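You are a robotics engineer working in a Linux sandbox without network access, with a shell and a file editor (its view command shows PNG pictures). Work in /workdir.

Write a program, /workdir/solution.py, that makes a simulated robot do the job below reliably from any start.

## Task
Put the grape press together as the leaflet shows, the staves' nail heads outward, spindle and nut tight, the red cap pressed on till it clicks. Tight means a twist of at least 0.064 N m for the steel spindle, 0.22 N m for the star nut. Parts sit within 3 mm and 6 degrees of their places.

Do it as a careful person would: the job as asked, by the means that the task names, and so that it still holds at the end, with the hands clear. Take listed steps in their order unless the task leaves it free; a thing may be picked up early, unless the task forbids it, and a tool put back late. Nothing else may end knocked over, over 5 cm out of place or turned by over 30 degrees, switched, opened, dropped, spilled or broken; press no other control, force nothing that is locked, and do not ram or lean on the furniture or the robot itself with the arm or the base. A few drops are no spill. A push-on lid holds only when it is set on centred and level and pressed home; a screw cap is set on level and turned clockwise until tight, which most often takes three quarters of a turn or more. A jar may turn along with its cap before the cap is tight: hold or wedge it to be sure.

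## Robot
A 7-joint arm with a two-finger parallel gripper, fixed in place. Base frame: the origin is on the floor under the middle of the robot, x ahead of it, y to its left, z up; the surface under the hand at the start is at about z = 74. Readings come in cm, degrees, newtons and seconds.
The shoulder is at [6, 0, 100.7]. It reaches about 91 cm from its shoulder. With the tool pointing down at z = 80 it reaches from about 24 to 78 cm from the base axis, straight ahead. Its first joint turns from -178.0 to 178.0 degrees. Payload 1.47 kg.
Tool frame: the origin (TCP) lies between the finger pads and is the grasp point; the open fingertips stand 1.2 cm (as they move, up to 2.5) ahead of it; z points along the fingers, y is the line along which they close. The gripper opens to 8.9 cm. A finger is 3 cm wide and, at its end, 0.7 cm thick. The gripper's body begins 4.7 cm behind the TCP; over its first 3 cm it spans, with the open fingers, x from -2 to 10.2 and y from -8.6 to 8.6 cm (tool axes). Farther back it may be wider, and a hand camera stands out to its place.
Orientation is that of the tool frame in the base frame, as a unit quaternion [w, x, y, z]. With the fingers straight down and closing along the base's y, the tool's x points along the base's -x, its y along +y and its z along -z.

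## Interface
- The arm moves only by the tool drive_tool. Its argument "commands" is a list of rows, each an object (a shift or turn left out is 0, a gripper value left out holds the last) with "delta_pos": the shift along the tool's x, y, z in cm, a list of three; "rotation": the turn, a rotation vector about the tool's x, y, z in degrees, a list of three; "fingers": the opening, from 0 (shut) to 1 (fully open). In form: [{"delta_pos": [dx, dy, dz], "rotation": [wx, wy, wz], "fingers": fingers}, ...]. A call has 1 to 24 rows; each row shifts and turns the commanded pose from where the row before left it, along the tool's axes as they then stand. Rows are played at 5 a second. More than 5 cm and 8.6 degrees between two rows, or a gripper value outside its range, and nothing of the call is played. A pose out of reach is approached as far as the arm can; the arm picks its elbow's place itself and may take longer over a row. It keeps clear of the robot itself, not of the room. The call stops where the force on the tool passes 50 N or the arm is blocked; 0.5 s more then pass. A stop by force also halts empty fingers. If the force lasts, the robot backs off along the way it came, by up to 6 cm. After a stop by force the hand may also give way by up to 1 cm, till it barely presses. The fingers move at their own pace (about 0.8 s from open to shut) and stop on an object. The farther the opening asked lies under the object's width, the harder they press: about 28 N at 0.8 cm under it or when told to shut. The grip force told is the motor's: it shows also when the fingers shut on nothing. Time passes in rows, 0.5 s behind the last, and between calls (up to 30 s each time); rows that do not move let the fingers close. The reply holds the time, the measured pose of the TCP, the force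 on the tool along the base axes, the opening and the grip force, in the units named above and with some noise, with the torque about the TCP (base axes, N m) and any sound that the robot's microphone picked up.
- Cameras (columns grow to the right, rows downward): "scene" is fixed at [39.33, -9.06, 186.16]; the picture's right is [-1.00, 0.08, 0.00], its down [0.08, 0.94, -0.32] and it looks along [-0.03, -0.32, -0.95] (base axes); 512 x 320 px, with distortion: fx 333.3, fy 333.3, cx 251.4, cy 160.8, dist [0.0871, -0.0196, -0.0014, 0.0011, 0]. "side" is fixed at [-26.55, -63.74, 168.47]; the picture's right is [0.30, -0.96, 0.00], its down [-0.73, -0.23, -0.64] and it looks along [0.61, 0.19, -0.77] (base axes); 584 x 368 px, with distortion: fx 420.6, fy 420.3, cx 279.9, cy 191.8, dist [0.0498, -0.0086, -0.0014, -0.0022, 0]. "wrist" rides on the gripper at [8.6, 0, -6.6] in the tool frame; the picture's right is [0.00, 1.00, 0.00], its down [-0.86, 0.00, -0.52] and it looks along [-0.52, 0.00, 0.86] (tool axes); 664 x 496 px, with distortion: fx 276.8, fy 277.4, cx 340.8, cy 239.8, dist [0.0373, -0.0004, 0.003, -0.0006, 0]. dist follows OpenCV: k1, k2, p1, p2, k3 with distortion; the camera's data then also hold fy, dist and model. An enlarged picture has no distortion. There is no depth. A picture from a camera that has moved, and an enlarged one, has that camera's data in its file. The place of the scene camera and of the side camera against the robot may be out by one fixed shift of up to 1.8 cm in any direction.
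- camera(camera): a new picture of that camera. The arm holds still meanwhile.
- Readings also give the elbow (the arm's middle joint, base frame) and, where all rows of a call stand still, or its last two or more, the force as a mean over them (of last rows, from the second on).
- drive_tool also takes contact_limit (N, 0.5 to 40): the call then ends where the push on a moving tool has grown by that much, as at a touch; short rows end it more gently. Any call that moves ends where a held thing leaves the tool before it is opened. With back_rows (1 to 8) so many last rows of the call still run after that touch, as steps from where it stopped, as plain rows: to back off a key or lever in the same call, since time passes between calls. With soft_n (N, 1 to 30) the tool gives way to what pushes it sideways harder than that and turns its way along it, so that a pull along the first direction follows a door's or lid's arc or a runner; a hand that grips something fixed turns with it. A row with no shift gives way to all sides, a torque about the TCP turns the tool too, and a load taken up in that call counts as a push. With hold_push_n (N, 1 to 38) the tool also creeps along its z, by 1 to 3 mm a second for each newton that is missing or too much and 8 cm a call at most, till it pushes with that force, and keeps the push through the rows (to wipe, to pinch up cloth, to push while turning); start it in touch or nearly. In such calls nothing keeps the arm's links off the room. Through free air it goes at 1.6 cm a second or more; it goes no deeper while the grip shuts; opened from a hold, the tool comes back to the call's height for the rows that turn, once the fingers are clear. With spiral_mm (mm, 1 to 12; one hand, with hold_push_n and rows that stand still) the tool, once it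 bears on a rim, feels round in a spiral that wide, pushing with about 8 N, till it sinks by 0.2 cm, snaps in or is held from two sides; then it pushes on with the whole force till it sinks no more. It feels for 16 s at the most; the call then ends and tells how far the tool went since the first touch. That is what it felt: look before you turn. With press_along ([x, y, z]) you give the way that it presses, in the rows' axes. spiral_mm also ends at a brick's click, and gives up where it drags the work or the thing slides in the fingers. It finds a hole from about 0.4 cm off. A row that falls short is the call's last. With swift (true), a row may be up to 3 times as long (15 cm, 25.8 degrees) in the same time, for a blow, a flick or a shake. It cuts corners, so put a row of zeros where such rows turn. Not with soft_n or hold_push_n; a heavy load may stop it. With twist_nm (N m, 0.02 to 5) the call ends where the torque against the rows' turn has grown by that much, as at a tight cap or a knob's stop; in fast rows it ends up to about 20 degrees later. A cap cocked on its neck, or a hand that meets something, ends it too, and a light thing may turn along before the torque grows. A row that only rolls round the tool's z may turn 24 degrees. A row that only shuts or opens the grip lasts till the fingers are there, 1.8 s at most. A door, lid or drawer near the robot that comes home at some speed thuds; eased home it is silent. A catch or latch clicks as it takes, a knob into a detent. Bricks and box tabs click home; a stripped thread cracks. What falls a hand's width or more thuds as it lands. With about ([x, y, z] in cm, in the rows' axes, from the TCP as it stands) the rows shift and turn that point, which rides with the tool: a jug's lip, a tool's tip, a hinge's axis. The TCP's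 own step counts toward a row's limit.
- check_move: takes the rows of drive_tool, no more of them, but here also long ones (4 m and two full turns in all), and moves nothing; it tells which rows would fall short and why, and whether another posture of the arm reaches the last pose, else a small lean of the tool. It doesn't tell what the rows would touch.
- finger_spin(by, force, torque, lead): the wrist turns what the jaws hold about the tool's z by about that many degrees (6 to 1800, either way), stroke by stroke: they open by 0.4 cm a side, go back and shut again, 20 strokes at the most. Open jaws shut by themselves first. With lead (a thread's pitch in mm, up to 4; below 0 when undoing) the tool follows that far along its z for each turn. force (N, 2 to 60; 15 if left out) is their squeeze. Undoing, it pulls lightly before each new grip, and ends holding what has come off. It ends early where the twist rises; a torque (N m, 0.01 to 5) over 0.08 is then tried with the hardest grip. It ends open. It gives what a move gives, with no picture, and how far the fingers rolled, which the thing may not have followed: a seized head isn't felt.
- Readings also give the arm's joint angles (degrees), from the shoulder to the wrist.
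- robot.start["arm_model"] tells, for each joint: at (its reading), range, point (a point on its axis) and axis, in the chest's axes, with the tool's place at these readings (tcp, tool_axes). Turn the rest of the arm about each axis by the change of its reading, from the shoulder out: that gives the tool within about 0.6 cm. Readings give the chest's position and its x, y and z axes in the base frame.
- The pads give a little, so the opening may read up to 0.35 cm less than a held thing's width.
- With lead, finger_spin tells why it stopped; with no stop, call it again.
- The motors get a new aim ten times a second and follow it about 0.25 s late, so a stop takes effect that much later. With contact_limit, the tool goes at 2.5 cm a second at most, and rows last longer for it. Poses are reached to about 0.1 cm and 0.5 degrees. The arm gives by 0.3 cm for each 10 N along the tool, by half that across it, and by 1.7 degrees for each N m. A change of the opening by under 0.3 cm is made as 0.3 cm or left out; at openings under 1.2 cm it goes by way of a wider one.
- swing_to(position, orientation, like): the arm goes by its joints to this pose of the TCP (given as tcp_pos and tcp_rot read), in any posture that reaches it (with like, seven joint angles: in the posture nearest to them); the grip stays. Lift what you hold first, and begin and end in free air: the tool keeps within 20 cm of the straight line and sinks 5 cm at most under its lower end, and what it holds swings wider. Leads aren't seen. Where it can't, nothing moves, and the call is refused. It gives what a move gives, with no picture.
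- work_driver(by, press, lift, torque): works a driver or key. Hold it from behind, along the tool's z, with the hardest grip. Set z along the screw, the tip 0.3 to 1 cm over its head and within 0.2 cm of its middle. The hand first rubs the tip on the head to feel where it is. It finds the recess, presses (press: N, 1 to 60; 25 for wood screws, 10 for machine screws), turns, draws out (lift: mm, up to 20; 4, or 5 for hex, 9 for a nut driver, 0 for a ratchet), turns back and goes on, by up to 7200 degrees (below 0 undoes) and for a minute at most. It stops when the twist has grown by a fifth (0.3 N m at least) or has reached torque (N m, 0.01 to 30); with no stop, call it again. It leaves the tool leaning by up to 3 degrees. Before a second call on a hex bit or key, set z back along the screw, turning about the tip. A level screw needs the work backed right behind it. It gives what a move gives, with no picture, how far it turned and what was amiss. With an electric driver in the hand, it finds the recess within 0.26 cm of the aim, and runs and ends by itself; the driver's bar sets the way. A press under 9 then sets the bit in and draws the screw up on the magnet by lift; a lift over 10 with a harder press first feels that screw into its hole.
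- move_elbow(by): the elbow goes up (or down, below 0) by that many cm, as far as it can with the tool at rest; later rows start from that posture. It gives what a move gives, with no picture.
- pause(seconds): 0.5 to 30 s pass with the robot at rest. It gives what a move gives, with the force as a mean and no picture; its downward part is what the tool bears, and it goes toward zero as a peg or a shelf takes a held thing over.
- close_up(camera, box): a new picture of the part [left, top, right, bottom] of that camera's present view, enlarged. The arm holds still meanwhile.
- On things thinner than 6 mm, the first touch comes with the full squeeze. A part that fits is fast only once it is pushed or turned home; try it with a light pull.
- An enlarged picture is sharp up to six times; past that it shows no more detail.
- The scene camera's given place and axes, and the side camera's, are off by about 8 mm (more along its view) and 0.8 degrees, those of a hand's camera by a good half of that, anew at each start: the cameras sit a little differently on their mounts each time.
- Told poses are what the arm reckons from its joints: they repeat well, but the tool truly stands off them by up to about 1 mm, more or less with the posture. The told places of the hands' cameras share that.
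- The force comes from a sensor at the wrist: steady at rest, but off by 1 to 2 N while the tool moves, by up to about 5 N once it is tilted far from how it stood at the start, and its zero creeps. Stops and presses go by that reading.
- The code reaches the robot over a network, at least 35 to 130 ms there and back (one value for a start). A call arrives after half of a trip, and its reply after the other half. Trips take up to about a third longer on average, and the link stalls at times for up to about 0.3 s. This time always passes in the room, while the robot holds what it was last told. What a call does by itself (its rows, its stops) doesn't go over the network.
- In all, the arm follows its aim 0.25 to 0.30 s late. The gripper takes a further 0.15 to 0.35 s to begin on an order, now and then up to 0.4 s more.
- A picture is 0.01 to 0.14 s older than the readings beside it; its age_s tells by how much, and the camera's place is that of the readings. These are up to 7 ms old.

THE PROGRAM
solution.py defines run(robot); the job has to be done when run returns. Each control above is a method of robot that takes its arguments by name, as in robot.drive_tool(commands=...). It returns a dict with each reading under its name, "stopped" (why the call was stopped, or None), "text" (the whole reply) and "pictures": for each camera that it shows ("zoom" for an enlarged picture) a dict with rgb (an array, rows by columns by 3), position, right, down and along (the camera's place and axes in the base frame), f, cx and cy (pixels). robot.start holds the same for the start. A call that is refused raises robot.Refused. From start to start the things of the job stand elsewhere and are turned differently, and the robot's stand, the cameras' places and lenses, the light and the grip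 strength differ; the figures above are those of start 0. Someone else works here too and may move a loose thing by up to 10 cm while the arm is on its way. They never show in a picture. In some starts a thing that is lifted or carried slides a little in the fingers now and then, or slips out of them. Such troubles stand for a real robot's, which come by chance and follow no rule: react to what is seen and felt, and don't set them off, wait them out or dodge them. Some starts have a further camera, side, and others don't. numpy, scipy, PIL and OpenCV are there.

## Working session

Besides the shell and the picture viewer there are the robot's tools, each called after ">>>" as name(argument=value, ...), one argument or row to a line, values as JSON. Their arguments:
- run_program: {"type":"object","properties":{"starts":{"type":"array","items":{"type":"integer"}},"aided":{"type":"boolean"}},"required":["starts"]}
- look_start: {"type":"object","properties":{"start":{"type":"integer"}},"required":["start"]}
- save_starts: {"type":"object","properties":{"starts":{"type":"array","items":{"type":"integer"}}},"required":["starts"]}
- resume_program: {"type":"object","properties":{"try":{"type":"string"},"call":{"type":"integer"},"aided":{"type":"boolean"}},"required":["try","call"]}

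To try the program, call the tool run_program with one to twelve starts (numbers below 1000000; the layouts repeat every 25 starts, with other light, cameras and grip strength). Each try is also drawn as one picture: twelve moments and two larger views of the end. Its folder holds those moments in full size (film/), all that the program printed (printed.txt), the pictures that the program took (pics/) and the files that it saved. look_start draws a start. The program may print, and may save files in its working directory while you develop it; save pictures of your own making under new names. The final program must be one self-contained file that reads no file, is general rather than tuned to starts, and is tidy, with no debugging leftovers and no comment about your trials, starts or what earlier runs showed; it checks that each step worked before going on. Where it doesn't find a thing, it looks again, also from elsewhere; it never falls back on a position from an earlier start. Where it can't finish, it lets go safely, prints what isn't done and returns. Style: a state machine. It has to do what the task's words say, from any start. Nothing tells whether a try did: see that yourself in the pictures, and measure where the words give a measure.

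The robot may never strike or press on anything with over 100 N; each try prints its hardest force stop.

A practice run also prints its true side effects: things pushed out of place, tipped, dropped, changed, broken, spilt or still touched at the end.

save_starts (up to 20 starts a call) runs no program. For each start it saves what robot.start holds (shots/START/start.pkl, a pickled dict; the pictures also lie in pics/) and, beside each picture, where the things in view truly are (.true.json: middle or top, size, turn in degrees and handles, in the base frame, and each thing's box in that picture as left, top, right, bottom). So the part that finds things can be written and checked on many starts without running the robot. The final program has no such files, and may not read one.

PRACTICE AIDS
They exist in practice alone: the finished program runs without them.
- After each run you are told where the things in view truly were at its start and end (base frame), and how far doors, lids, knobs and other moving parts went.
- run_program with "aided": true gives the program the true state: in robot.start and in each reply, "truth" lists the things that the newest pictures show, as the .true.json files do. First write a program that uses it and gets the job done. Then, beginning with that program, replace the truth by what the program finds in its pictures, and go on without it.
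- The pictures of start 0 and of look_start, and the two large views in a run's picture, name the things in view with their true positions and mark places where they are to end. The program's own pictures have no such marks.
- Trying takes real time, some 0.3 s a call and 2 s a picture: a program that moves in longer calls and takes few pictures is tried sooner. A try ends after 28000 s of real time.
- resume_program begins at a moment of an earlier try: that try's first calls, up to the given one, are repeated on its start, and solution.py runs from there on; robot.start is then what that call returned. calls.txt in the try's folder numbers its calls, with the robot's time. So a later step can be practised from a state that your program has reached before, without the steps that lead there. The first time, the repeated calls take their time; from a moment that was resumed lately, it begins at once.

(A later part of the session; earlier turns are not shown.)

>>> run_program(
  starts=[275,276,277,278,279,280,281,282,283,284,285,286],
)

```text
start 275: the program ran to its end; ended at 1586 s after 868 calls; force stops 0; side effects: none; picture: runs/045_start275/film.png
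truly, at the start (base frame, cm): press pan middle [51.2, -43.7, 78.3], turned -134.0 degrees; oak stave middle [60.5, -13.8, 79.2], turned -135.0 degrees; oak stave middle [64.0, -17.3, 79.2], turned -135.0 degrees; oak stave middle [67.5, -20.9, 79.2], turned -135.0 degrees; oak stave middle [71.1, -24.4, 79.2], turned -135.0 degrees; oak stave middle [74.6, -27.9, 79.2], turned -135.0 degrees; oak stave middle [56.9, -17.3, 79.2], turned -135.0 degrees; oak stave middle [60.5, -20.9, 79.2], turned -135.0 degrees; oak stave middle [64.0, -24.4, 79.2], turned -135.0 degrees; oak stave middle [67.5, -27.9, 79.2], turned -135.0 degrees; oak stave middle [71.1, -31.5, 79.2], turned -135.0 degrees; drain grid middle [33.7, -68.9, 75.7], turned 89.0 degrees; iron hoop middle [42.9, -25.2, 74.7], turned -131.0 degrees; pressing board middle [27.0, -56.5, 78.0], turned -133.0 degrees; pressing board middle [22.4, -81.0, 78.0], turned -168.0 degrees; thrust plate middle [29.1, -39.1, 74.5], turned -119.0 degrees
truly, at the end (base frame, cm): press pan middle [51.2, -43.7, 78.3], turned -134.0 degrees; oak stave middle [60.5, -13.8, 79.2], turned -135.0 degrees; oak stave middle [64.0, -17.3, 79.2], turned -135.0 degrees; oak stave middle [67.5, -20.9, 79.2], turned -135.0 degrees; oak stave middle [71.1, -24.4, 79.2], turned -135.0 degrees; oak stave middle [74.6, -27.9, 79.2], turned -135.0 degrees; oak stave middle [56.9, -17.3, 79.2], turned -135.0 degrees; oak stave middle [60.5, -20.9, 79.2], turned -135.0 degrees; oak stave middle [64.0, -24.4, 79.2], turned -135.0 degrees; oak stave middle [67.5, -27.9, 79.2], turned -135.0 degrees; oak stave middle [71.1, -31.5, 79.2], turned -135.0 degrees; drain grid middle [54.7, -40.2, 82.7], turned 117.0 degrees; iron hoop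 middle [42.9, -25.2, 74.7], turned -131.0 degrees; pressing board middle [56.6, -42.1, 86.6], turned -134.0 degrees; pressing board middle [52.7, -38.3, 86.6], turned 46.0 degrees; thrust plate middle [54.7, -40.2, 91.1], turned -114.0 degrees
excess 0.07
Trouble in 'drag': there is no way to get at the spout
Trouble in 'find': the spout is not to be seen
Trouble in 'inject': injected
Trouble in 'inject': injected
Trouble in 'inject': injected
Trouble in 'inject': injected
Trouble in 'inject': injected
Trouble in 'inject': injected
Trouble in 'inject': injected
Trouble in 'inject': injected
Trouble in 'inject': injected
The press is put together.
done 7 t 1586.0 real 2450

start 276: the program ran to its end; ended at 3219 s after 1391 calls; force stops 0; side effects: bp cap on the floor; picture: runs/045_start276/film.png
truly, at the start (base frame, cm): press pan middle [58.0, 45.8, 78.3], turned -50.0 degrees; oak stave middle [20.7, 54.4, 79.2], turned -27.0 degrees; oak stave middle [23.0, 58.8, 79.2], turned -27.0 degrees; oak stave middle [25.3, 63.2, 79.2], turned -27.0 degrees; oak stave middle [27.6, 67.7, 79.2], turned -27.0 degrees; oak stave middle [29.9, 72.1, 79.2], turned -27.0 degrees; oak stave middle [25.1, 52.1, 79.2], turned -27.0 degrees; oak stave middle [27.4, 56.5, 79.2], turned -27.0 degrees; oak stave middle [29.7, 60.9, 79.2], turned -27.0 degrees; oak stave middle [32.0, 65.4, 79.2], turned -27.0 degrees; oak stave middle [34.3, 69.8, 79.2], turned -27.0 degrees; drain grid middle [81.8, 34.7, 75.7], turned -44.0 degrees; iron hoop middle [35.6, 39.4, 74.7], turned -48.0 degrees; pressing board middle [69.9, 19.9, 78.0], turned -34.0 degrees; pressing board middle [88.3, 19.7, 78.0], turned 31.0 degrees; thrust plate middle [49.7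, 31.0, 74.5], turned -53.0 degrees
truly, at the end (base frame, cm): press pan middle [52.7, 40.6, 78.3], turned -49.0 degrees; oak stave middle [20.7, 54.4, 79.2], turned -27.0 degrees; oak stave middle [23.0, 58.8, 79.2], turned -27.0 degrees; oak stave middle [25.3, 63.2, 79.2], turned -27.0 degrees; oak stave middle [27.6, 67.7, 79.2], turned -27.0 degrees; oak stave middle [29.9, 72.1, 79.2], turned -27.0 degrees; oak stave middle [25.1, 52.1, 79.2], turned -27.0 degrees; oak stave middle [27.4, 56.5, 79.2], turned -27.0 degrees; oak stave middle [29.7, 60.9, 79.2], turned -27.0 degrees; oak stave middle [32.0, 65.4, 79.2], turned -27.0 degrees; oak stave middle [34.3, 69.8, 79.2], turned -27.0 degrees; drain grid middle [49.5, 44.3, 82.7], turned -34.0 degrees; iron hoop middle [10.2, 64.0, 74.7], turned -90.0 degrees; pressing board middle [51.5, 46.2, 86.6], turned -49.0 degrees; pressing board middle [47.5, 42.6, 86.6], turned 131.0 degrees; thrust plate middle [49.5, 44.3, 91.1], turned -38.0 degrees
excess 0.02
Trouble in 'inject': injected
Trouble in 'inject': injected
Trouble in 'inject': injected
Trouble in 'inject': injected
Trouble in 'inject': injected
Trouble in 'inject': injected
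Trouble in 'inject': injected
Trouble in 'inject': injected
Trouble in 'drag': there is no way to get at the cap
Trouble in 'drag': there is no way to get at the cap
Trouble in 'drag': there is no way to get at the cap
Trouble in 'drag': there is no way to get at the cap
Trouble in 'find': the cap is not to be seen
Trouble in 'find': the cap is not to be seen
The press is put together.
done 6 t 3219.1 real 4736

start 277: the program ran to its end; ended at 2298 s after 1130 calls; force stops 0; side effects: none; picture: runs/045_start277/film.png
truly, at the start (base frame, cm): press pan middle [68.0, 2.5, 78.3], turned -95.0 degrees; oak stave middle [47.5, 29.2, 79.2], turned -80.0 degrees; oak stave middle [52.4, 30.0, 79.2], turned -80.0 degrees; oak stave middle [57.4, 30.9, 79.2], turned -80.0 degrees; oak stave middle [62.3, 31.7, 79.2], turned -80.0 degrees; oak stave middle [67.2, 32.6, 79.2], turned -80.0 degrees; oak stave middle [48.3, 24.3, 79.2], turned -80.0 degrees; oak stave middle [53.3, 25.1, 79.2], turned -80.0 degrees; oak stave middle [58.2, 26.0, 79.2], turned -80.0 degrees; oak stave middle [63.1, 26.8, 79.2], turned -80.0 degrees; oak stave middle [68.1, 27.6, 79.2], turned -80.0 degrees; drain grid middle [72.2, -25.0, 75.7], turned -110.0 degrees; iron hoop middle [47.8, 4.9, 74.7], turned -87.0 degrees; pressing board middle [57.9, -21.1, 78.0], turned -89.0 degrees; pressing board middle [72.4, -41.7, 78.0], turned 128.0 degrees; thrust plate middle [50.4, -29.6, 74.5], turned 12.0 degrees
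truly, at the end (base frame, cm): press pan middle [68.0, 2.5, 78.3], turned -95.0 degrees; oak stave middle [47.5, 29.2, 79.2], turned -80.0 degrees; oak stave middle [52.4, 30.0, 79.2], turned -80.0 degrees; oak stave middle [57.4, 30.9, 79.2], turned -80.0 degrees; oak stave middle [62.3, 31.7, 79.2], turned -80.0 degrees; oak stave middle [67.2, 32.6, 79.2], turned -80.0 degrees; oak stave middle [48.3, 24.3, 79.2], turned -80.0 degrees; oak stave middle [53.3, 25.1, 79.2], turned -80.0 degrees; oak stave middle [58.2, 26.0, 79.2], turned -80.0 degrees; oak stave middle [63.1, 26.8, 79.2], turned -80.0 degrees; oak stave middle [68.1, 27.6, 79.2], turned -80.0 degrees; drain grid middle [68.4, 7.4, 82.7], turned -60.0 degrees; iron hoop middle [47.8, 4.9, 74.7], turned -87.0 degrees; pressing board middle [71.3, 7.2, 86.6], turned -96.0 degrees; pressing board middle [65.7, 7.7, 86.6], turned 85.0 degrees; thrust plate middle [68.5, 7.4, 91.1], turned 37.0 degrees
excess 0.03
Trouble in 'grasp': the fingers missed the drain grid
Trouble in 'inject': injected
Trouble in 'inject': injected
Trouble in 'inject': injected
Trouble in 'inject': injected
Trouble in 'inject': injected
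Trouble in 'inject': injected
Trouble in 'inject': injected
Trouble in 'grasp': the fingers met something on their way to the cap
Trouble in 'inject': injected
Trouble in 'drag': there is no way to get at the cap
Trouble in 'inject': injected
Trouble in 'inject': injected
Trouble in 'inject': injected
The press is put together.
done 7 t 2298.3 real 3609

start 278: the program ran to its end; ended at 1622 s after 875 calls; force stops 0; side effects: bp cap on the floor; picture: runs/045_start278/film.png
truly, at the start (base frame, cm): press pan middle [49.7, 42.0, 78.3], turned -52.0 degrees; oak stave middle [19.3, 59.1, 79.2], turned -62.0 degrees; oak stave middle [23.7, 61.4, 79.2], turned -62.0 degrees; oak stave middle [28.1, 63.8, 79.2], turned -62.0 degrees; oak stave middle [32.5, 66.1, 79.2], turned -62.0 degrees; oak stave middle [36.9, 68.5, 79.2], turned -62.0 degrees; oak stave middle [21.6, 54.7, 79.2], turned -62.0 degrees; oak stave middle [26.0, 57.0, 79.2], turned -62.0 degrees; oak stave middle [30.4, 59.4, 79.2], turned -62.0 degrees; oak stave middle [34.8, 61.7, 79.2], turned -62.0 degrees; oak stave middle [39.3, 64.1, 79.2], turned -62.0 degrees; drain grid middle [73.5, 26.4, 75.7], turned -58.0 degrees; iron hoop middle [31.2, 30.3, 74.7], turned -37.0 degrees; pressing board middle [68.1, -0.4, 78.0], turned -28.0 degrees; pressing board middle [82.1, 15.0, 78.0], turned -152.0 degrees; thrust plate middle [61.6, 21.3, 74.5], turned 129.0 degrees
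truly, at the end (base frame, cm): press pan middle [49.7, 42.0, 78.3], turned -52.0 degrees; oak stave middle [19.3, 59.1, 79.2], turned -62.0 degrees; oak stave middle [23.7, 61.4, 79.2], turned -62.0 degrees; oak stave middle [28.1, 63.8, 79.2], turned -62.0 degrees; oak stave middle [32.5, 66.1, 79.2], turned -62.0 degrees; oak stave middle [36.9, 68.5, 79.2], turned -62.0 degrees; oak stave middle [21.6, 54.7, 79.2], turned -62.0 degrees; oak stave middle [26.0, 57.0, 79.2], turned -62.0 degrees; oak stave middle [30.4, 59.4, 79.2], turned -62.0 degrees; oak stave middle [34.8, 61.7, 79.2], turned -62.0 degrees; oak stave middle [39.3, 64.1, 79.2], turned -62.0 degrees; drain grid middle [46.7, 45.8, 82.7], turned -34.0 degrees; iron hoop middle [31.2, 30.3, 74.7], turned -37.0 degrees; pressing board middle [48.9, 47.5, 86.6], turned -52.0 degrees; pressing board middle [44.5, 44.1, 86.6], turned 128.0 degrees; thrust plate middle [46.6, 45.9, 91.1], turned 137.0 degrees
excess 0.01
Trouble in 'inject': injected
Trouble in 'inject': injected
Trouble in 'inject': injected
Trouble in 'inject': injected
Trouble in 'inject': injected
Trouble in 'find': the cap is not to be seen
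Trouble in 'find': the cap is not to be seen
Trouble in 'find': the cap is not to be seen
Trouble in 'find': the cap is not to be seen
Trouble in 'find': the cap is not to be seen
Trouble in 'find': the cap is not to be seen
Trouble in 'find': the cap is not to be seen
Trouble in 'find': the cap is not to be seen
The press is put together.
done 6 t 1621.7 real 2598

start 279: the program ran to its end; ended at 1167 s after 644 calls; force stops 0; side effects: none; picture: runs/045_start279/film.png
truly, at the start (base frame, cm): press pan middle [57.5, 6.4, 78.3], turned -94.0 degrees; oak stave middle [47.0, 41.0, 79.2], turned -80.0 degrees; oak stave middle [51.9, 41.9, 79.2], turned -80.0 degrees; oak stave middle [56.8, 42.8, 79.2], turned -80.0 degrees; oak stave middle [61.7, 43.7, 79.2], turned -80.0 degrees; oak stave middle [66.7, 44.6, 79.2], turned -80.0 degrees; oak stave middle [47.9, 36.1, 79.2], turned -80.0 degrees; oak stave middle [52.8, 37.0, 79.2], turned -80.0 degrees; oak stave middle [57.7, 37.9, 79.2], turned -80.0 degrees; oak stave middle [62.6, 38.8, 79.2], turned -80.0 degrees; oak stave middle [67.6, 39.7, 79.2], turned -80.0 degrees; drain grid middle [67.6, -23.6, 75.7], turned -87.0 degrees; iron hoop middle [38.2, 17.5, 74.7], turned -86.0 degrees; pressing board middle [54.7, -19.2, 78.0], turned -157.0 degrees; pressing board middle [56.0, -32.8, 78.0], turned -123.0 degrees; thrust plate middle [39.7, -1.6, 74.5], turned -75.0 degrees
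truly, at the end (base frame, cm): press pan middle [57.5, 6.4, 78.3], turned -94.0 degrees; oak stave middle [47.0, 41.0, 79.2], turned -80.0 degrees; oak stave middle [51.9, 41.9, 79.2], turned -80.0 degrees; oak stave middle [56.8, 42.8, 79.2], turned -80.0 degrees; oak stave middle [61.7, 43.7, 79.2], turned -80.0 degrees; oak stave middle [66.7, 44.6, 79.2], turned -80.0 degrees; oak stave middle [47.9, 36.1, 79.2], turned -80.0 degrees; oak stave middle [52.8, 37.0, 79.2], turned -80.0 degrees; oak stave middle [57.7, 37.9, 79.2], turned -80.0 degrees; oak stave middle [62.6, 38.8, 79.2], turned -80.0 degrees; oak stave middle [67.6, 39.7, 79.2], turned -80.0 degrees; drain grid middle [57.8, 11.3, 82.7], turned -39.0 degrees; iron hoop middle [38.2, 17.5, 74.7], turned -86.0 degrees; pressing board middle [60.5, 11.2, 86.6], turned -94.0 degrees; pressing board middle [55.3, 11.4, 86.6], turned 86.0 degrees; thrust plate middle [57.9, 11.4, 91.1], turned -70.0 degrees
excess 0.09
Trouble in 'inject': injected
Trouble in 'inject': injected
Trouble in 'inject': injected
Trouble in 'inject': injected
The press is put together.
done 7 t 1166.7 real 1965

start 280: the program ran to its end; ended at 1294 s after 741 calls; force stops 0; side effects: none; picture: runs/045_start280/film.png
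truly, at the start (base frame, cm): press pan middle [46.4, 49.7, 78.3], turned -44.0 degrees; oak stave middle [18.6, 57.7, 79.2], turned -45.0 degrees; oak stave middle [22.2, 61.3, 79.2], turned -45.0 degrees; oak stave middle [25.7, 64.8, 79.2], turned -45.0 degrees; oak stave middle [29.2, 68.3, 79.2], turned -45.0 degrees; oak stave middle [32.8, 71.9, 79.2], turned -45.0 degrees; oak stave middle [22.2, 54.2, 79.2], turned -45.0 degrees; oak stave middle [25.7, 57.7, 79.2], turned -45.0 degrees; oak stave middle [29.2, 61.3, 79.2], turned -45.0 degrees; oak stave middle [32.8, 64.8, 79.2], turned -45.0 degrees; oak stave middle [36.3, 68.4, 79.2], turned -45.0 degrees; drain grid middle [68.2, 30.5, 75.7], turned -111.0 degrees; iron hoop middle [28.7, 39.4, 74.7], turned -37.0 degrees; pressing board middle [61.1, 22.0, 78.0], turned -41.0 degrees; pressing board middle [71.9, 7.7, 78.0], turned -132.0 degrees; thrust plate middle [46.0, 28.3, 74.5], turned -65.0 degrees
truly, at the end (base frame, cm): press pan middle [44.4, 47.4, 78.3], turned -44.0 degrees; oak stave middle [18.6, 57.7, 79.2], turned -45.0 degrees; oak stave middle [22.2, 61.3, 79.2], turned -45.0 degrees; oak stave middle [25.7, 64.8, 79.2], turned -45.0 degrees; oak stave middle [29.2, 68.3, 79.2], turned -45.0 degrees; oak stave middle [32.8, 71.9, 79.2], turned -45.0 degrees; oak stave middle [22.2, 54.2, 79.2], turned -45.0 degrees; oak stave middle [25.7, 57.7, 79.2], turned -45.0 degrees; oak stave middle [29.2, 61.3, 79.2], turned -45.0 degrees; oak stave middle [32.8, 64.8, 79.2], turned -45.0 degrees; oak stave middle [36.3, 68.4, 79.2], turned -45.0 degrees; drain grid middle [40.9, 50.9, 82.7], turned -75.0 degrees; iron hoop middle [70.1, -3.9, 74.7], turned -180.0 degrees;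 pressing board middle [42.7, 52.8, 86.6], turned -44.0 degrees; pressing board middle [38.9, 49.0, 86.6], turned 136.0 degrees; thrust plate middle [40.9, 50.9, 91.1], turned -76.0 degrees
excess 0.03
Trouble in 'inject': injected
Trouble in 'inject': injected
Trouble in 'inject': injected
Trouble in 'inject': injected
Trouble in 'inject': injected
Trouble in 'inject': injected
Trouble in 'inject': injected
The press is put together.
done 7 t 1293.7 real 2196

start 281: the program ran to its end; ended at 1223 s after 682 calls; force stops 0; side effects: none; picture: runs/045_start281/film.png
truly, at the start (base frame, cm): press pan middle [62.1, 0.8, 78.3], turned -87.0 degrees; oak stave middle [44.6, 30.2, 79.2], turned -90.0 degrees; oak stave middle [49.6, 30.2, 79.2], turned -90.0 degrees; oak stave middle [54.6, 30.2, 79.2], turned -90.0 degrees; oak stave middle [59.6, 30.3, 79.2], turned -90.0 degrees; oak stave middle [64.6, 30.3, 79.2], turned -90.0 degrees; oak stave middle [44.7, 25.2, 79.2], turned -90.0 degrees; oak stave middle [49.7, 25.2, 79.2], turned -90.0 degrees; oak stave middle [54.7, 25.2, 79.2], turned -90.0 degrees; oak stave middle [59.7, 25.3, 79.2], turned -90.0 degrees; oak stave middle [64.7, 25.3, 79.2], turned -90.0 degrees; drain grid middle [62.5, -23.9, 75.7], turned 112.0 degrees; iron hoop middle [40.2, 8.0, 74.7], turned -80.0 degrees; pressing board middle [43.8, -26.1, 78.0], turned -177.0 degrees; pressing board middle [59.5, -39.4, 78.0], turned 84.0 degrees; thrust plate middle [44.5, -16.1, 74.5], turned -79.0 degrees
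truly, at the end (base frame, cm): press pan middle [62.1, 0.8, 78.3], turned -87.0 degrees; oak stave middle [44.6, 30.2, 79.2], turned -90.0 degrees; oak stave middle [49.6, 30.2, 79.2], turned -90.0 degrees; oak stave middle [54.6, 30.2, 79.2], turned -90.0 degrees; oak stave middle [59.6, 30.3, 79.2], turned -90.0 degrees; oak stave middle [64.6, 30.3, 79.2], turned -90.0 degrees; oak stave middle [44.7, 25.2, 79.2], turned -90.0 degrees; oak stave middle [49.7, 25.2, 79.2], turned -90.0 degrees; oak stave middle [54.7, 25.2, 79.2], turned -90.0 degrees; oak stave middle [59.7, 25.3, 79.2], turned -90.0 degrees; oak stave middle [64.7, 25.3, 79.2], turned -90.0 degrees; drain grid middle [61.9, 5.7, 82.7], turned 145.0 degrees; iron hoop middle [40.2, 8.0, 74.7], turned -80.0 degrees; pressing board middle [64.5, 5.9, 86.6], turned -86.0 degrees; pressing board middle [59.2, 5.6, 86.6], turned 94.0 degrees; thrust plate middle [61.9, 5.8, 91.1], turned -91.0 degrees
excess 0.00
Trouble in 'inject': injected
Trouble in 'inject': injected
Trouble in 'carry': it slipped out of the fingers
Trouble in 'inject': injected
Trouble in 'inject': injected
The press is put together.
done 7 t 1223.2 real 2126

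start 282: the program ran to its end; ended at 1233 s after 717 calls; force stops 0; side effects: none; picture: runs/045_start282/film.png
truly, at the start (base frame, cm): press pan middle [60.2, -6.5, 78.3], turned -97.0 degrees; oak stave middle [40.3, 24.1, 79.2], turned -86.0 degrees; oak stave middle [45.3, 24.5, 79.2], turned -86.0 degrees; oak stave middle [50.3, 24.9, 79.2], turned -86.0 degrees; oak stave middle [55.3, 25.3, 79.2], turned -86.0 degrees; oak stave middle [60.3, 25.6, 79.2], turned -86.0 degrees; oak stave middle [40.7, 19.1, 79.2], turned -86.0 degrees; oak stave middle [45.7, 19.5, 79.2], turned -86.0 degrees; oak stave middle [50.7, 19.9, 79.2], turned -86.0 degrees; oak stave middle [55.7, 20.3, 79.2], turned -86.0 degrees; oak stave middle [60.7, 20.6, 79.2], turned -86.0 degrees; drain grid middle [59.9, -44.5, 75.7], turned 65.0 degrees; iron hoop middle [35.1, -3.5, 74.7], turned 1.0 degrees; pressing board middle [30.1, -38.2, 78.0], turned 40.0 degrees; pressing board middle [68.7, -31.4, 78.0], turned 23.0 degrees; thrust plate middle [36.1, -16.5, 74.5], turned 2.0 degrees
truly, at the end (base frame, cm): press pan middle [60.2, -6.6, 78.3], turned -97.0 degrees; oak stave middle [40.3, 24.1, 79.2], turned -86.0 degrees; oak stave middle [45.3, 24.5, 79.2], turned -86.0 degrees; oak stave middle [50.3, 24.9, 79.2], turned -86.0 degrees; oak stave middle [55.3, 25.3, 79.2], turned -86.0 degrees; oak stave middle [60.3, 25.6, 79.2], turned -86.0 degrees; oak stave middle [40.7, 19.1, 79.2], turned -86.0 degrees; oak stave middle [45.7, 19.5, 79.2], turned -86.0 degrees; oak stave middle [50.7, 19.9, 79.2], turned -86.0 degrees; oak stave middle [55.7, 20.3, 79.2], turned -86.0 degrees; oak stave middle [60.7, 20.6, 79.2], turned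 -86.0 degrees; drain grid middle [60.8, -1.7, 82.7], turned 88.0 degrees; iron hoop middle [35.1, -3.5, 74.7], turned 1.0 degrees; pressing board middle [63.6, -2.0, 86.6], turned -97.0 degrees; pressing board middle [58.0, -1.4, 86.6], turned 83.0 degrees; thrust plate middle [60.8, -1.7, 91.1], turned 29.0 degrees
excess -0.01
Trouble in 'inject': injected
Trouble in 'inject': injected
Trouble in 'inject': injected
Trouble in 'inject': injected
Trouble in 'inject': it slipped out of the fingers
Trouble in 'inject': injected
Trouble in 'inject': injected
Trouble in 'inject': injected
Trouble in 'inject': injected
The press is put together.
done 7 t 1232.7 real 2058

start 283: the program ran to its end; ended at 1495 s after 864 calls; force stops 0; side effects: none; picture: runs/045_start283/film.png
truly, at the start (base frame, cm): press pan middle [68.6, 1.3, 78.3], turned -91.0 degrees; oak stave middle [47.1, 28.5, 79.2], turned -92.0 degrees; oak stave middle [52.1, 28.3, 79.2], turned -92.0 degrees; oak stave middle [57.1, 28.2, 79.2], turned -92.0 degrees; oak stave middle [62.1, 28.0, 79.2], turned -92.0 degrees; oak stave middle [67.1, 27.8, 79.2], turned -92.0 degrees; oak stave middle [46.9, 23.5, 79.2], turned -92.0 degrees; oak stave middle [51.9, 23.3, 79.2], turned -92.0 degrees; oak stave middle [56.9, 23.2, 79.2], turned -92.0 degrees; oak stave middle [61.9, 23.0, 79.2], turned -92.0 degrees; oak stave middle [66.9, 22.8, 79.2], turned -92.0 degrees; drain grid middle [74.6, -34.1, 75.7], turned -86.0 degrees; iron hoop middle [48.4, 8.0, 74.7], turned -83.0 degrees; pressing board middle [49.2, -28.8, 78.0], turned 13.0 degrees; pressing board middle [60.4, -43.4, 78.0], turned 91.0 degrees; thrust plate middle [53.1, -9.4, 74.5], turned -111.0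 degrees
truly, at the end (base frame, cm): press pan middle [68.7, 1.3, 78.3], turned -91.0 degrees; oak stave middle [47.1, 28.5, 79.2], turned -92.0 degrees; oak stave middle [52.1, 28.3, 79.2], turned -92.0 degrees; oak stave middle [57.1, 28.2, 79.2], turned -92.0 degrees; oak stave middle [62.1, 28.0, 79.2], turned -92.0 degrees; oak stave middle [67.1, 27.8, 79.2], turned -92.0 degrees; oak stave middle [46.9, 23.5, 79.2], turned -92.0 degrees; oak stave middle [51.9, 23.3, 79.2], turned -92.0 degrees; oak stave middle [56.9, 23.2, 79.2], turned -92.0 degrees; oak stave middle [61.9, 23.0, 79.2], turned -92.0 degrees; oak stave middle [66.9, 22.8, 79.2], turned -92.0 degrees; drain grid middle [68.8, 6.2, 82.7], turned -58.0 degrees; iron hoop middle [48.4, 8.0, 74.7], turned -83.0 degrees; pressing board middle [71.6, 6.2, 86.6], turned -91.0 degrees; pressing board middle [66.2, 6.2, 86.6], turned 89.0 degrees; thrust plate middle [68.9, 6.2, 91.1], turned -104.0 degrees
excess 0.03
Trouble in 'inject': injected
Trouble in 'inject': injected
Trouble in 'inject': injected
Trouble in 'inject': injected
Trouble in 'inject': injected
Trouble in 'inject': injected
Trouble in 'inject': injected
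Trouble in 'inject': injected
Trouble in 'inject': injected
The press is put together.
done 7 t 1494.7 real 2371

start 284: the program ran to its end; ended at 1605 s after 827 calls; force stops 0; side effects: none; picture: runs/045_start284/film.png
truly, at the start (base frame, cm): press pan middle [39.5, 47.7, 78.3], turned -44.0 degrees; oak stave middle [8.6, 60.7, 79.2], turned -47.0 degrees; oak stave middle [12.3, 64.1, 79.2], turned -47.0 degrees; oak stave middle [15.9, 67.5, 79.2], turned -47.0 degrees; oak stave middle [19.6, 71.0, 79.2], turned -47.0 degrees; oak stave middle [23.2, 74.4, 79.2], turned -47.0 degrees; oak stave middle [12.0, 57.1, 79.2], turned -47.0 degrees; oak stave middle [15.7, 60.5, 79.2], turned -47.0 degrees; oak stave middle [19.3, 63.9, 79.2], turned -47.0 degrees; oak stave middle [23.0, 67.3, 79.2], turned -47.0 degrees; oak stave middle [26.6, 70.7, 79.2], turned -47.0 degrees; drain grid middle [65.0, 31.1, 75.7], turned -50.0 degrees; iron hoop middle [21.3, 39.0, 74.7], turned -41.0 degrees; pressing board middle [55.7, 25.5, 78.0], turned -41.0 degrees; pressing board middle [75.1, 20.1, 78.0], turned -1.0 degrees; thrust plate middle [35.1, 20.0, 74.5], turned 166.0 degrees
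truly, at the end (base frame, cm): press pan middle [39.5, 47.7, 78.3], turned -44.0 degrees; oak stave middle [8.6, 60.7, 79.2], turned -47.0 degrees; oak stave middle [12.3, 64.1, 79.2], turned -47.0 degrees; oak stave middle [15.9, 67.5, 79.2], turned -47.0 degrees; oak stave middle [19.6, 71.0, 79.2], turned -47.0 degrees; oak stave middle [23.2, 74.4, 79.2], turned -47.0 degrees; oak stave middle [12.0, 57.1, 79.2], turned -47.0 degrees; oak stave middle [15.7, 60.5, 79.2], turned -47.0 degrees; oak stave middle [19.3, 63.9, 79.2], turned -47.0 degrees; oak stave middle [23.0, 67.3, 79.2], turned -47.0 degrees; oak stave middle [26.6, 70.7, 79.2], turned -47.0 degrees; drain grid middle [36.0, 51.1, 82.7], turned 47.0 degrees; iron hoop middle [21.3, 39.0, 74.7], turned -41.0 degrees; pressing board middle [38.0, 53.2, 86.6], turned -44.0 degrees; pressing board middle [34.2, 49.1, 86.6], turned 136.0 degrees; thrust plate middle [36.0, 51.2, 91.1], turned -178.0 degrees
excess 0.00
Trouble in 'inject': injected
Trouble in 'inject': injected
Trouble in 'inject': injected
Trouble in 'carry': it slipped out of the fingers
Trouble in 'inject': injected
Trouble in 'inject': injected
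The press is put together.
done 7 t 1605.3 real 2666

start 285: the program ran to its end; ended at 3133 s after 1355 calls; force stops 0; side effects: bp cap on the floor; picture: runs/045_start285/film.png
truly, at the start (base frame, cm): press pan middle [45.0, 54.4, 78.3], turned -41.0 degrees; oak stave middle [13.8, 60.5, 79.2], turned -45.0 degrees; oak stave middle [17.3, 64.0, 79.2], turned -45.0 degrees; oak stave middle [20.8, 67.5, 79.2], turned -45.0 degrees; oak stave middle [24.4, 71.1, 79.2], turned -45.0 degrees; oak stave middle [27.9, 74.6, 79.2], turned -45.0 degrees; oak stave middle [17.3, 56.9, 79.2], turned -45.0 degrees; oak stave middle [20.8, 60.5, 79.2], turned -45.0 degrees; oak stave middle [24.4, 64.0, 79.2], turned -45.0 degrees; oak stave middle [27.9, 67.5, 79.2], turned -45.0 degrees; oak stave middle [31.5, 71.1, 79.2], turned -45.0 degrees; drain grid middle [65.1, 37.5, 75.7], turned -18.0 degrees; iron hoop middle [25.2, 42.9, 74.7], turned -41.0 degrees; pressing board middle [58.4, 25.3, 78.0], turned -176.0 degrees; pressing board middle [71.6, 14.3, 78.0], turned -140.0 degrees; thrust plate middle [40.9, 16.7, 74.5], turned -30.0 degrees
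truly, at the end (base frame, cm): press pan middle [41.9, 49.7, 78.3], turned -40.0 degrees; oak stave middle [13.8, 60.5, 79.2], turned -45.0 degrees; oak stave middle [17.3, 64.0, 79.2], turned -45.0 degrees; oak stave middle [20.8, 67.5, 79.2], turned -45.0 degrees; oak stave middle [24.4, 71.1, 79.2], turned -45.0 degrees; oak stave middle [27.9, 74.6, 79.2], turned -45.0 degrees; oak stave middle [17.3, 56.9, 79.2], turned -45.0 degrees; oak stave middle [20.8, 60.5, 79.2], turned -45.0 degrees; oak stave middle [24.4, 64.0, 79.2], turned -45.0 degrees; oak stave middle [27.9, 67.5, 79.2], turned -45.0 degrees; oak stave middle [31.5, 71.1, 79.2], turned -45.0 degrees; drain grid middle [38.2, 52.9, 82.7], turned 2.0 degrees; iron hoop middle [66.1, 2.1, 74.7], turned 180.0 degrees; pressing board middle [40.1, 55.0, 86.6], turned -40.0 degrees; pressing board middle [36.5, 51.0, 86.6], turned 140.0 degrees; thrust plate middle [38.2, 52.9, 91.1], turned -17.0 degrees
excess 0.00
Trouble in 'inject': injected
Trouble in 'inject': injected
Trouble in 'carry': it slipped out of the fingers
Trouble in 'inject': injected
Trouble in 'inject': injected
Trouble in 'inject': injected
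Trouble in 'inject': injected
Trouble in 'drag': there is no way to get at the cap
Trouble in 'find': the cap is not to be seen
Trouble in 'drag': there is no way to get at the cap
Trouble in 'find': the cap is not to be seen
Trouble in 'find': the cap is not to be seen
Trouble in 'find': the cap is not to be seen
The press is put together.
done 6 t 3133.3 real 4593

start 286: the program ran to its end; ended at 1181 s after 677 calls; force stops 0; side effects: none; picture: runs/045_start286/film.png
truly, at the start (base frame, cm): press pan middle [57.5, 33.3, 78.3], turned -43.0 degrees; oak stave middle [27.0, 48.6, 79.2], turned -34.0 degrees; oak stave middle [29.8, 52.8, 79.2], turned -34.0 degrees; oak stave middle [32.6, 56.9, 79.2], turned -34.0 degrees; oak stave middle [35.3, 61.1, 79.2], turned -34.0 degrees; oak stave middle [38.1, 65.2, 79.2], turned -34.0 degrees; oak stave middle [31.1, 45.8, 79.2], turned -34.0 degrees; oak stave middle [33.9, 50.0, 79.2], turned -34.0 degrees; oak stave middle [36.7, 54.1, 79.2], turned -34.0 degrees; oak stave middle [39.5, 58.3, 79.2], turned -34.0 degrees; oak stave middle [42.3, 62.4, 79.2], turned -34.0 degrees; drain grid middle [75.6, 20.6, 75.7], turned -48.0 degrees; iron hoop middle [34.8, 25.2, 74.7], turned -43.0 degrees; pressing board middle [67.5, 11.2, 78.0], turned -54.0 degrees; pressing board middle [84.7, 10.0, 78.0], turned 71.0 degrees; thrust plate middle [46.7, 15.5, 74.5], turned -87.0 degrees
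truly, at the end (base frame, cm): press pan middle [57.5, 33.3, 78.3], turned -43.0 degrees; oak stave middle [27.0, 48.6, 79.2], turned -34.0 degrees; oak stave middle [29.8, 52.8, 79.2], turned -34.0 degrees; oak stave middle [32.6, 56.9, 79.2], turned -34.0 degrees; oak stave middle [35.3, 61.1, 79.2], turned -34.0 degrees; oak stave middle [38.1, 65.2, 79.2], turned -34.0 degrees; oak stave middle [31.1, 45.8, 79.2], turned -34.0 degrees; oak stave middle [33.9, 50.0, 79.2], turned -34.0 degrees; oak stave middle [36.7, 54.1, 79.2], turned -34.0 degrees; oak stave middle [39.5, 58.3, 79.2], turned -34.0 degrees; oak stave middle [42.3, 62.4, 79.2], turned -34.0 degrees; drain grid middle [53.9, 36.6, 82.7], turned -30.0 degrees; iron hoop middle [34.8, 25.2, 74.7], turned -43.0 degrees; pressing board middle [55.7, 38.7, 86.6], turned -43.0 degrees; pressing board middle [52.1, 34.7, 86.6], turned 137.0 degrees; thrust plate middle [54.0, 36.6, 91.1], turned -69.0 degrees
excess 0.02
Trouble in 'inject': injected
Trouble in 'inject': injected
Trouble in 'inject': injected
Trouble in 'inject': injected
Trouble in 'inject': injected
Trouble in 'inject': injected
The press is put together.
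done 7 t 1181.2 real 2065
```

```bash
cd /workdir; for s in 276 278 285; do echo "== $s"; grep -n -E "^[0-9]+/[0-9]+ \[6\]|INJECT|TROUBLE|DRAG|out cap|GAVE" runs/045_start$s/log.txt | awk '/\[6\]/{f=1} f' | cut -c1-190 | head -90; done
```

```text
== 276
478:1211/1967 [6] choose 
479:1211/1967 [6] next_step 
480:1211/1967 [6] prepare 
481:1211/1968 [6] approach cap w2.2 o3.8 take [36. 45. 77.  0.  0.  6.] leave [46. 62. 97. -0.  0.  5.] -> pan
484:1216/1974 [6] grasp 
485:1222/1981 [6] inject 
486:      INJECT cap [0.8 1.5 6.8]
487:   TROUBLE injected
488:1226/1986 [6] trace_drop 
494:1237/1999 [6] choose 
495:1237/1999 [6] next_step 
496:1237/1999 [6] find 
503:1246/2010 [6] choose 
504:1246/2010 [6] next_step 
505:1246/2010 [6] examine 
509:      out cap 1.32 [42.4 20.4 74.8] [ 0.  0. -1.] 1.24 [42.3 20.4 74.6] [-0.01  0.01  1.  ]
510:1258/2043 [6] choose 
511:1258/2043 [6] next_step 
512:1258/2043 [6] prepare 
513:1258/2044 [6] approach cap w2.2 o3.8 take [29. 42. 77. -0.  0.  8.] leave [46. 62. 97. -0.  0.  5.] -> pan
516:1276/2059 [6] grasp 
517:1281/2065 [6] inject 
518:      INJECT cap [1.3 2.4 7.1]
519:   TROUBLE injected
520:1285/2071 [6] trace_drop 
526:1296/2083 [6] choose 
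527:1296/2083 [6] next_step 
528:1296/2083 [6] find 
535:1306/2094 [6] choose 
536:1306/2094 [6] next_step 
537:1306/2094 [6] examine 
541:      out cap 1.29 [46.  23.9 75.1] [-0.51  0.86 -0.  ] 1.05 [46.1 23.9 75.1] [ 0.12 -0.97  0.21]
542:1318/2123 [6] choose 
543:1318/2123 [6] next_step 
544:1318/2123 [6] prepare 
545:1318/2135 [6] approach cap w2.2 o3.0 take [31. 46. 77. 10. -3. 17.] leave [52. 46. 77. -1.  3. 61.] -> table77
548:1343/2154 [6] grasp 
549:1349/2160 [6] inject 
550:      INJECT cap [-1.1  1.6  7.7]
552:   TROUBLE injected
553:1352/2168 [6] trace_drop 
559:1364/2180 [6] choose 
560:1364/2180 [6] next_step 
561:1364/2180 [6] find 
564:      out cap
575:      out cap 0.78 [55.5 39.7 82.2] [0.25 0.11 0.96] 0.78 [55.8 39.8 83.6] [-0.  0.  1.]
583:      out cap 0.90 [37.9 45.3 76.5] [ 0.82 -0.53 -0.21] 0.82 [37.9 45.4 76.9] [-0.8  -0.57  0.16]
584:1422/2284 [6] choose 
585:1422/2284 [6] next_step 
586:1422/2284 [6] examine 
591:      out cap 0.66 [37.4 45.1 76.1] [ 0.77 -0.63  0.  ] 0.62 [42.  41.4 81.4] [ 0.89  0.33 -0.32]
592:1453/2331 [6] choose 
593:1453/2331 [6] next_step 
594:1453/2331 [6] find 
597:      out cap
608:      out cap 0.96 [56.9 36.3 79. ] [-0.17  0.06  0.98] 0.92 [56.9 36.4 79.1] [-0.21 -0.07 -0.98]
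609:1498/2405 [6] choose 
610:1498/2405 [6] next_step 
611:1498/2405 [6] examine 
616:      out cap 0.76 [56.  36.6 80.3] [-0.76  0.53 -0.38] 0.76 [56.7 36.4 78.9] [-0.26  0.5   0.82]
617:1536/2459 [6] choose 
618:1536/2459 [6] next_step 
619:1536/2459 [6] find 
627:      out cap 1.01 [56.5 36.9 76.1] [-0.16 -0.99 -0.  ] 0.90 [56.9 36.2 80.3] [-0.09 -0.87 -0.49]
628:1559/2499 [6] choose 
629:1559/2499 [6] next_step 
630:1559/2499 [6] examine 
635:      out cap 0.67 [55.5 38.7 82.1] [0.04 0.12 0.99] 0.61 [55.4 38.1 80.9] [-0.06  0.28  0.96]
636:1584/2542 [6] choose 
637:1584/2542 [6] next_step 
638:1584/2542 [6] find 
646:      out cap 0.89 [56.5 35.9 80.1] [-0.03  0.99 -0.1 ] 0.89 [56.9 36.5 80.8] [ 0.11 -0.99 -0.01]
647:1609/2588 [6] choose 
648:1609/2588 [6] next_step 
649:1609/2588 [6] examine 
654:      out cap 0.72 [54.9 38.9 82.5] [ 0.47 -0.66  0.58] 0.71 [55.2 38.7 83.1] [-0.26 -0.82 -0.52]
655:1635/2625 [6] choose 
656:1635/2625 [6] next_step 
657:1635/2625 [6] find 
665:      out cap 0.90 [55.8 37.2 81.1] [-0.96  0.09 -0.27] 0.88 [56.1 36.9 81.2] [-0.89 -0.16 -0.42]
666:1659/2660 [6] choose 
667:1659/2660 [6] next_step 
668:1659/2660 [6] examine 
673:      out cap 0.79 [56.2 40.1 83.8] [-0.15 -0.9   0.42] 0.72 [55.9 38.9 84. ] [0.32 0.86 0.39]
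674:1685/2703 [6] choose 
675:1685/2703 [6] next_step 
676:1685/2703 [6] find 
684:      out cap 0.98 [56.7 36.2 79.5] [-0.98 -0.21 -0.05] 0.95 [56.1 37.  79.2] [-0.94  0.14  0.3 ]
685:1709/2740 [6] choose 
686:1709/2740 [6] next_step 
== 278
467:1071/1822 [6] choose 
468:1071/1822 [6] next_step 
469:1071/1822 [6] prepare 
470:1071/1822 [6] approach cap w2.2 o3.8 take [22. 36. 77. -0.  0. -8.] leave [48. 61. 97. -0. -0. -9.] -> pan
473:1078/1829 [6] grasp 
474:1084/1837 [6] inject 
475:      INJECT cap [ 3.6  6.4 10.7]
477:   TROUBLE injected
478:1088/1844 [6] trace_drop 
485:1101/1857 [6] choose 
486:1101/1857 [6] next_step 
487:1101/1857 [6] find 
490:      out cap
501:      out cap 0.78 [47.6 38.5 82.7] [-0.83 -0.55  0.07] 0.76 [49.3 39.  83. ] [-0.09  0.41  0.91]
504:      out cap
505:   TROUBLE the cap is not to be seen
506:1161/1951 [6] recover 
507:1163/1952 [6] choose 
508:1163/1952 [6] next_step 
509:1163/1952 [6] find 
512:      out cap
523:      out cap 0.76 [51.5 41.9 82.8] [ 0.18 -0.83  0.53] 0.71 [50.1 37.4 83.7] [ 0.51 -0.86 -0.  ]
526:      out cap
527:   TROUBLE the cap is not to be seen
528:1222/2036 [6] recover 
529:1224/2037 [6] choose 
530:1224/2037 [6] next_step 
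531:1224/2037 [6] find 
534:      out cap
545:      out cap 0.82 [53.5 43.  83.2] [-0.34  0.69  0.63] 0.80 [48.5 38.4 83.7] [-0.49 -0.87  0.  ]
548:      out cap
549:   TROUBLE the cap is not to be seen
550:1281/2119 [6] recover 
551:1282/2120 [6] choose 
552:1282/2120 [6] next_step 
553:1282/2120 [6] find 
556:      out cap
567:      out cap 0.83 [51.  40.5 84.1] [-0.75  0.64 -0.14] 0.75 [51.8 41.2 83.7] [ 0.75 -0.63 -0.21]
574:      out cap 0.59 [55.  34.6 77. ] [0.29 0.01 0.96] 0.56 [56.3 35.4 75.8] [ 0.19 -0.14 -0.97]
575:   TROUBLE the cap is not to be seen
576:1342/2215 [6] recover 
577:1350/2221 [6] choose 
578:1350/2221 [6] next_step 
579:1350/2221 [6] find 
582:      out cap
593:      out cap 0.79 [51.6 41.6 83.2] [-0.55  0.73  0.41] 0.78 [51.4 41.4 83.7] [ 0.49  0.87 -0.  ]
596:      out cap
597:   TROUBLE the cap is not to be seen
598:1407/2297 [6] recover 
599:1408/2298 [6] choose 
600:1408/2298 [6] next_step 
601:1408/2298 [6] find 
604:      out cap
615:      out cap 0.66 [48.5 38.5 83.3] [0.33 0.33 0.89] 0.64 [48.9 38.8 83.6] [0. 0. 1.]
622:      out cap 0.55 [57.1 35.4 76.1] [ 0.77 -0.63 -0.  ] 0.42 [57.9 36.  76. ] [ 0. -0.  1.]
623:   TROUBLE the cap is not to be seen
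624:1464/2385 [6] recover 
625:1471/2390 [6] choose 
626:1471/2390 [6] next_step 
627:1471/2390 [6] find 
630:      out cap
641:      out cap 0.72 [43.3 36.5 83.3] [-0.    0.29  0.96] 0.71 [43.4 36.4 83.8] [ 0.33  0.16 -0.93]
644:      out cap
645:   TROUBLE the cap is not to be seen
646:1529/2469 [6] recover 
647:1531/2470 [6] choose 
648:1531/2470 [6] next_step 
649:1531/2470 [6] find 
652:      out cap
663:      out cap 0.76 [50.9 40.3 84. ] [-0.77  0.63 -0.13] 0.73 [50.7 40.9 83.7] [-0.77  0.63 -0.  ]
670:      out cap 0.66 [58.3 33.5 76.9] [-0.7   0.63 -0.35] 0.65 [58.7 33.5 76.1] [0.76 0.65 0.  ]
671:   TROUBLE the cap is not to be seen
672:1596/2576 [6] recover 
673:   GAVE UP cap
674:1604/2582 [6] choose 
675:1604/2582 [6] review 
679:1618/2596 [6] park 
680:1622/2598 [6] report 
== 285
422:1072/1744 [6] choose 
423:1072/1744 [6] next_step 
424:1072/1744 [6] examine 
428:      out cap 1.35 [46.  24.1 74.8] [-0. -0. -1.] 1.25 [46.  24.1 74.6] [ 0.01 -0.03  1.  ]
429:1089/1790 [6] choose 
430:1089/1790 [6] next_step 
431:1089/1790 [6] prepare 
432:1089/1791 [6] approach cap w2.2 o3.8 take [31. 47. 77. -0.  0.  0.] leave [59. 62. 97. -0.  0.  9.] -> pan
435:1107/1808 [6] grasp 
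436:1114/1815 [6] inject 
437:      INJECT cap [0.  3.5 8.2]
438:   TROUBLE injected
439:1117/1820 [6] trace_drop 
445:1129/1830 [6] choose 
446:1129/1830 [6] next_step 
447:1129/1830 [6] find 
455:1140/1842 [6] choose 
456:1140/1842 [6] next_step 
457:1140/1842 [6] examine 
461:      out cap 1.33 [42.1 31.7 75.1] [-0.49 -0.87  0.  ] 1.07 [42.  31.8 75.1] [-0.99 -0.01  0.13]
462:1153/1867 [6] choose 
463:1153/1867 [6] next_step 
464:1153/1867 [6] prepare 
465:1153/1869 [6] approach cap w2.2 o3.8 take [  40.   49.   77.  -29.   53. -126.] leave [ 60.  62.  97.  -0. -30. -89.] -> pan
468:1175/1886 [6] grasp 
469:1180/1892 [6] inject 
470:      INJECT cap [-0.5  4.4 10.4]
472:   TROUBLE injected
473:1185/1899 [6] trace_drop 
480:1196/1912 [6] choose 
481:1196/1912 [6] next_step 
482:1196/1912 [6] find 
490:      out cap 0.99 [46.6 45.8 78.7] [ 0.34  0.92 -0.21] 0.95 [46.3 45.7 78.1] [-0.22  0.9  -0.37]
491:1205/1951 [6] choose 
492:1205/1951 [6] next_step 
493:1205/1951 [6] examine 
498:      out cap 0.72 [46.4 46.4 79.3] [-0.41  0.9  -0.16] 0.72 [46.4 45.8 79.3] [-0.41 -0.9  -0.16]
499:1234/2014 [6] choose 
500:1234/2014 [6] next_step 
501:1234/2014 [6] find 
509:      out cap 0.87 [46.6 46.1 79.7] [-0.95 -0.2  -0.23] 0.86 [46.8 46.2 80.8] [ 0.17 -0.98 -0.07]
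510:1261/2054 [6] choose 
511:1261/2054 [6] next_step 
512:1261/2054 [6] examine 
517:      out cap 0.84 [46.4 46.1 79.3] [-0.95 -0.21 -0.24] 0.65 [45.9 46.5 80.3] [0.38 0.   0.92]
518:1290/2096 [6] choose 
519:1290/2096 [6] next_step 
520:1290/2096 [6] find 
528:      out cap 0.93 [46.5 46.4 80.8] [-0.51 -0.85 -0.12] 0.85 [46.5 45.8 79.6] [-0.01  1.    0.08]
529:1314/2133 [6] choose 
530:1314/2133 [6] next_step 
531:1314/2133 [6] examine 
536:      out cap 0.88 [46.  45.8 79.5] [ 0.84 -0.53  0.12] 0.78 [46.1 46.6 80. ] [-0.94 -0.2  -0.28]
537:1340/2177 [6] choose 
538:1340/2177 [6] next_step 
539:1340/2177 [6] prepare 
540:1340/2188 [6] drag [45.99 45.76 79.52] z [ 0.64  0.75 -0.12]
541:      DRAG [49. 61. 83.  0.  0. -0.] [ 2.59 -9.66  0.  ] to [48.58 36.1  79.52]
543:1388/2238 [6] choose 
544:1388/2238 [6] next_step 
545:1388/2238 [6] examine 
550:      out cap 0.53 [51.3 38.6 76. ] [0. 0. 1.] 0.52 [51.9 38.4 77. ] [ 0.18 -0.19  0.97]
551:1399/2265 [6] choose 
552:1399/2265 [6] next_step 
553:1399/2265 [6] find 
561:      out cap 0.95 [46.6 46.1 80.5] [-0.1   0.98  0.16] 0.85 [46.7 46.  79.7] [-0.95  0.3  -0.1 ]
562:1419/2301 [6] choose 
563:1419/2301 [6] next_step 
564:1419/2301 [6] examine 
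569:      out cap 0.83 [46.5 46.  79.6] [ 0.    0.94 -0.35] 0.78 [46.4 46.4 79.5] [ 0.04  0.99 -0.13]
570:1444/2340 [6] choose 
571:1444/2340 [6] next_step 
572:1444/2340 [6] find 
580:      out cap 0.87 [46.7 46.  80.4] [ 0.25 -0.93 -0.27] 0.80 [46.6 46.  79.5] [0.34 0.78 0.53]
581:1467/2379 [6] choose 
582:1467/2379 [6] next_step 
583:1467/2379 [6] examine 
588:      out cap 0.77 [45.8 46.  79.5] [-0.22  0.96  0.16] 0.76 [46.6 46.  79.4] [ 0.83  0.48 -0.28]
589:1493/2416 [6] choose 
590:1493/2416 [6] next_step 
591:1493/2416 [6] find 
599:      out cap 0.88 [46.  45.8 80.8] [ 0.12 -0.98  0.13] 0.85 [46.3 45.8 80.2] [ 0.11  0.97 -0.23]
600:1515/2450 [6] choose 
601:1515/2450 [6] next_step 
602:1515/2450 [6] examine 
607:      out cap 0.76 [46.1 45.7 79.5] [ 0.58  0.79 -0.17] 0.72 [46.4 46.4 79.3] [ 0.49 -0.86  0.14]
608:1540/2491 [6] choose 
609:1540/2491 [6] next_step 
610:1540/2491 [6] find 
618:      out cap 0.92 [46.7 46.2 80.7] [ 0.99 -0.14 -0.07] 0.86 [46.4 45.4 80.7] [0.26 0.96 0.1 ]
```

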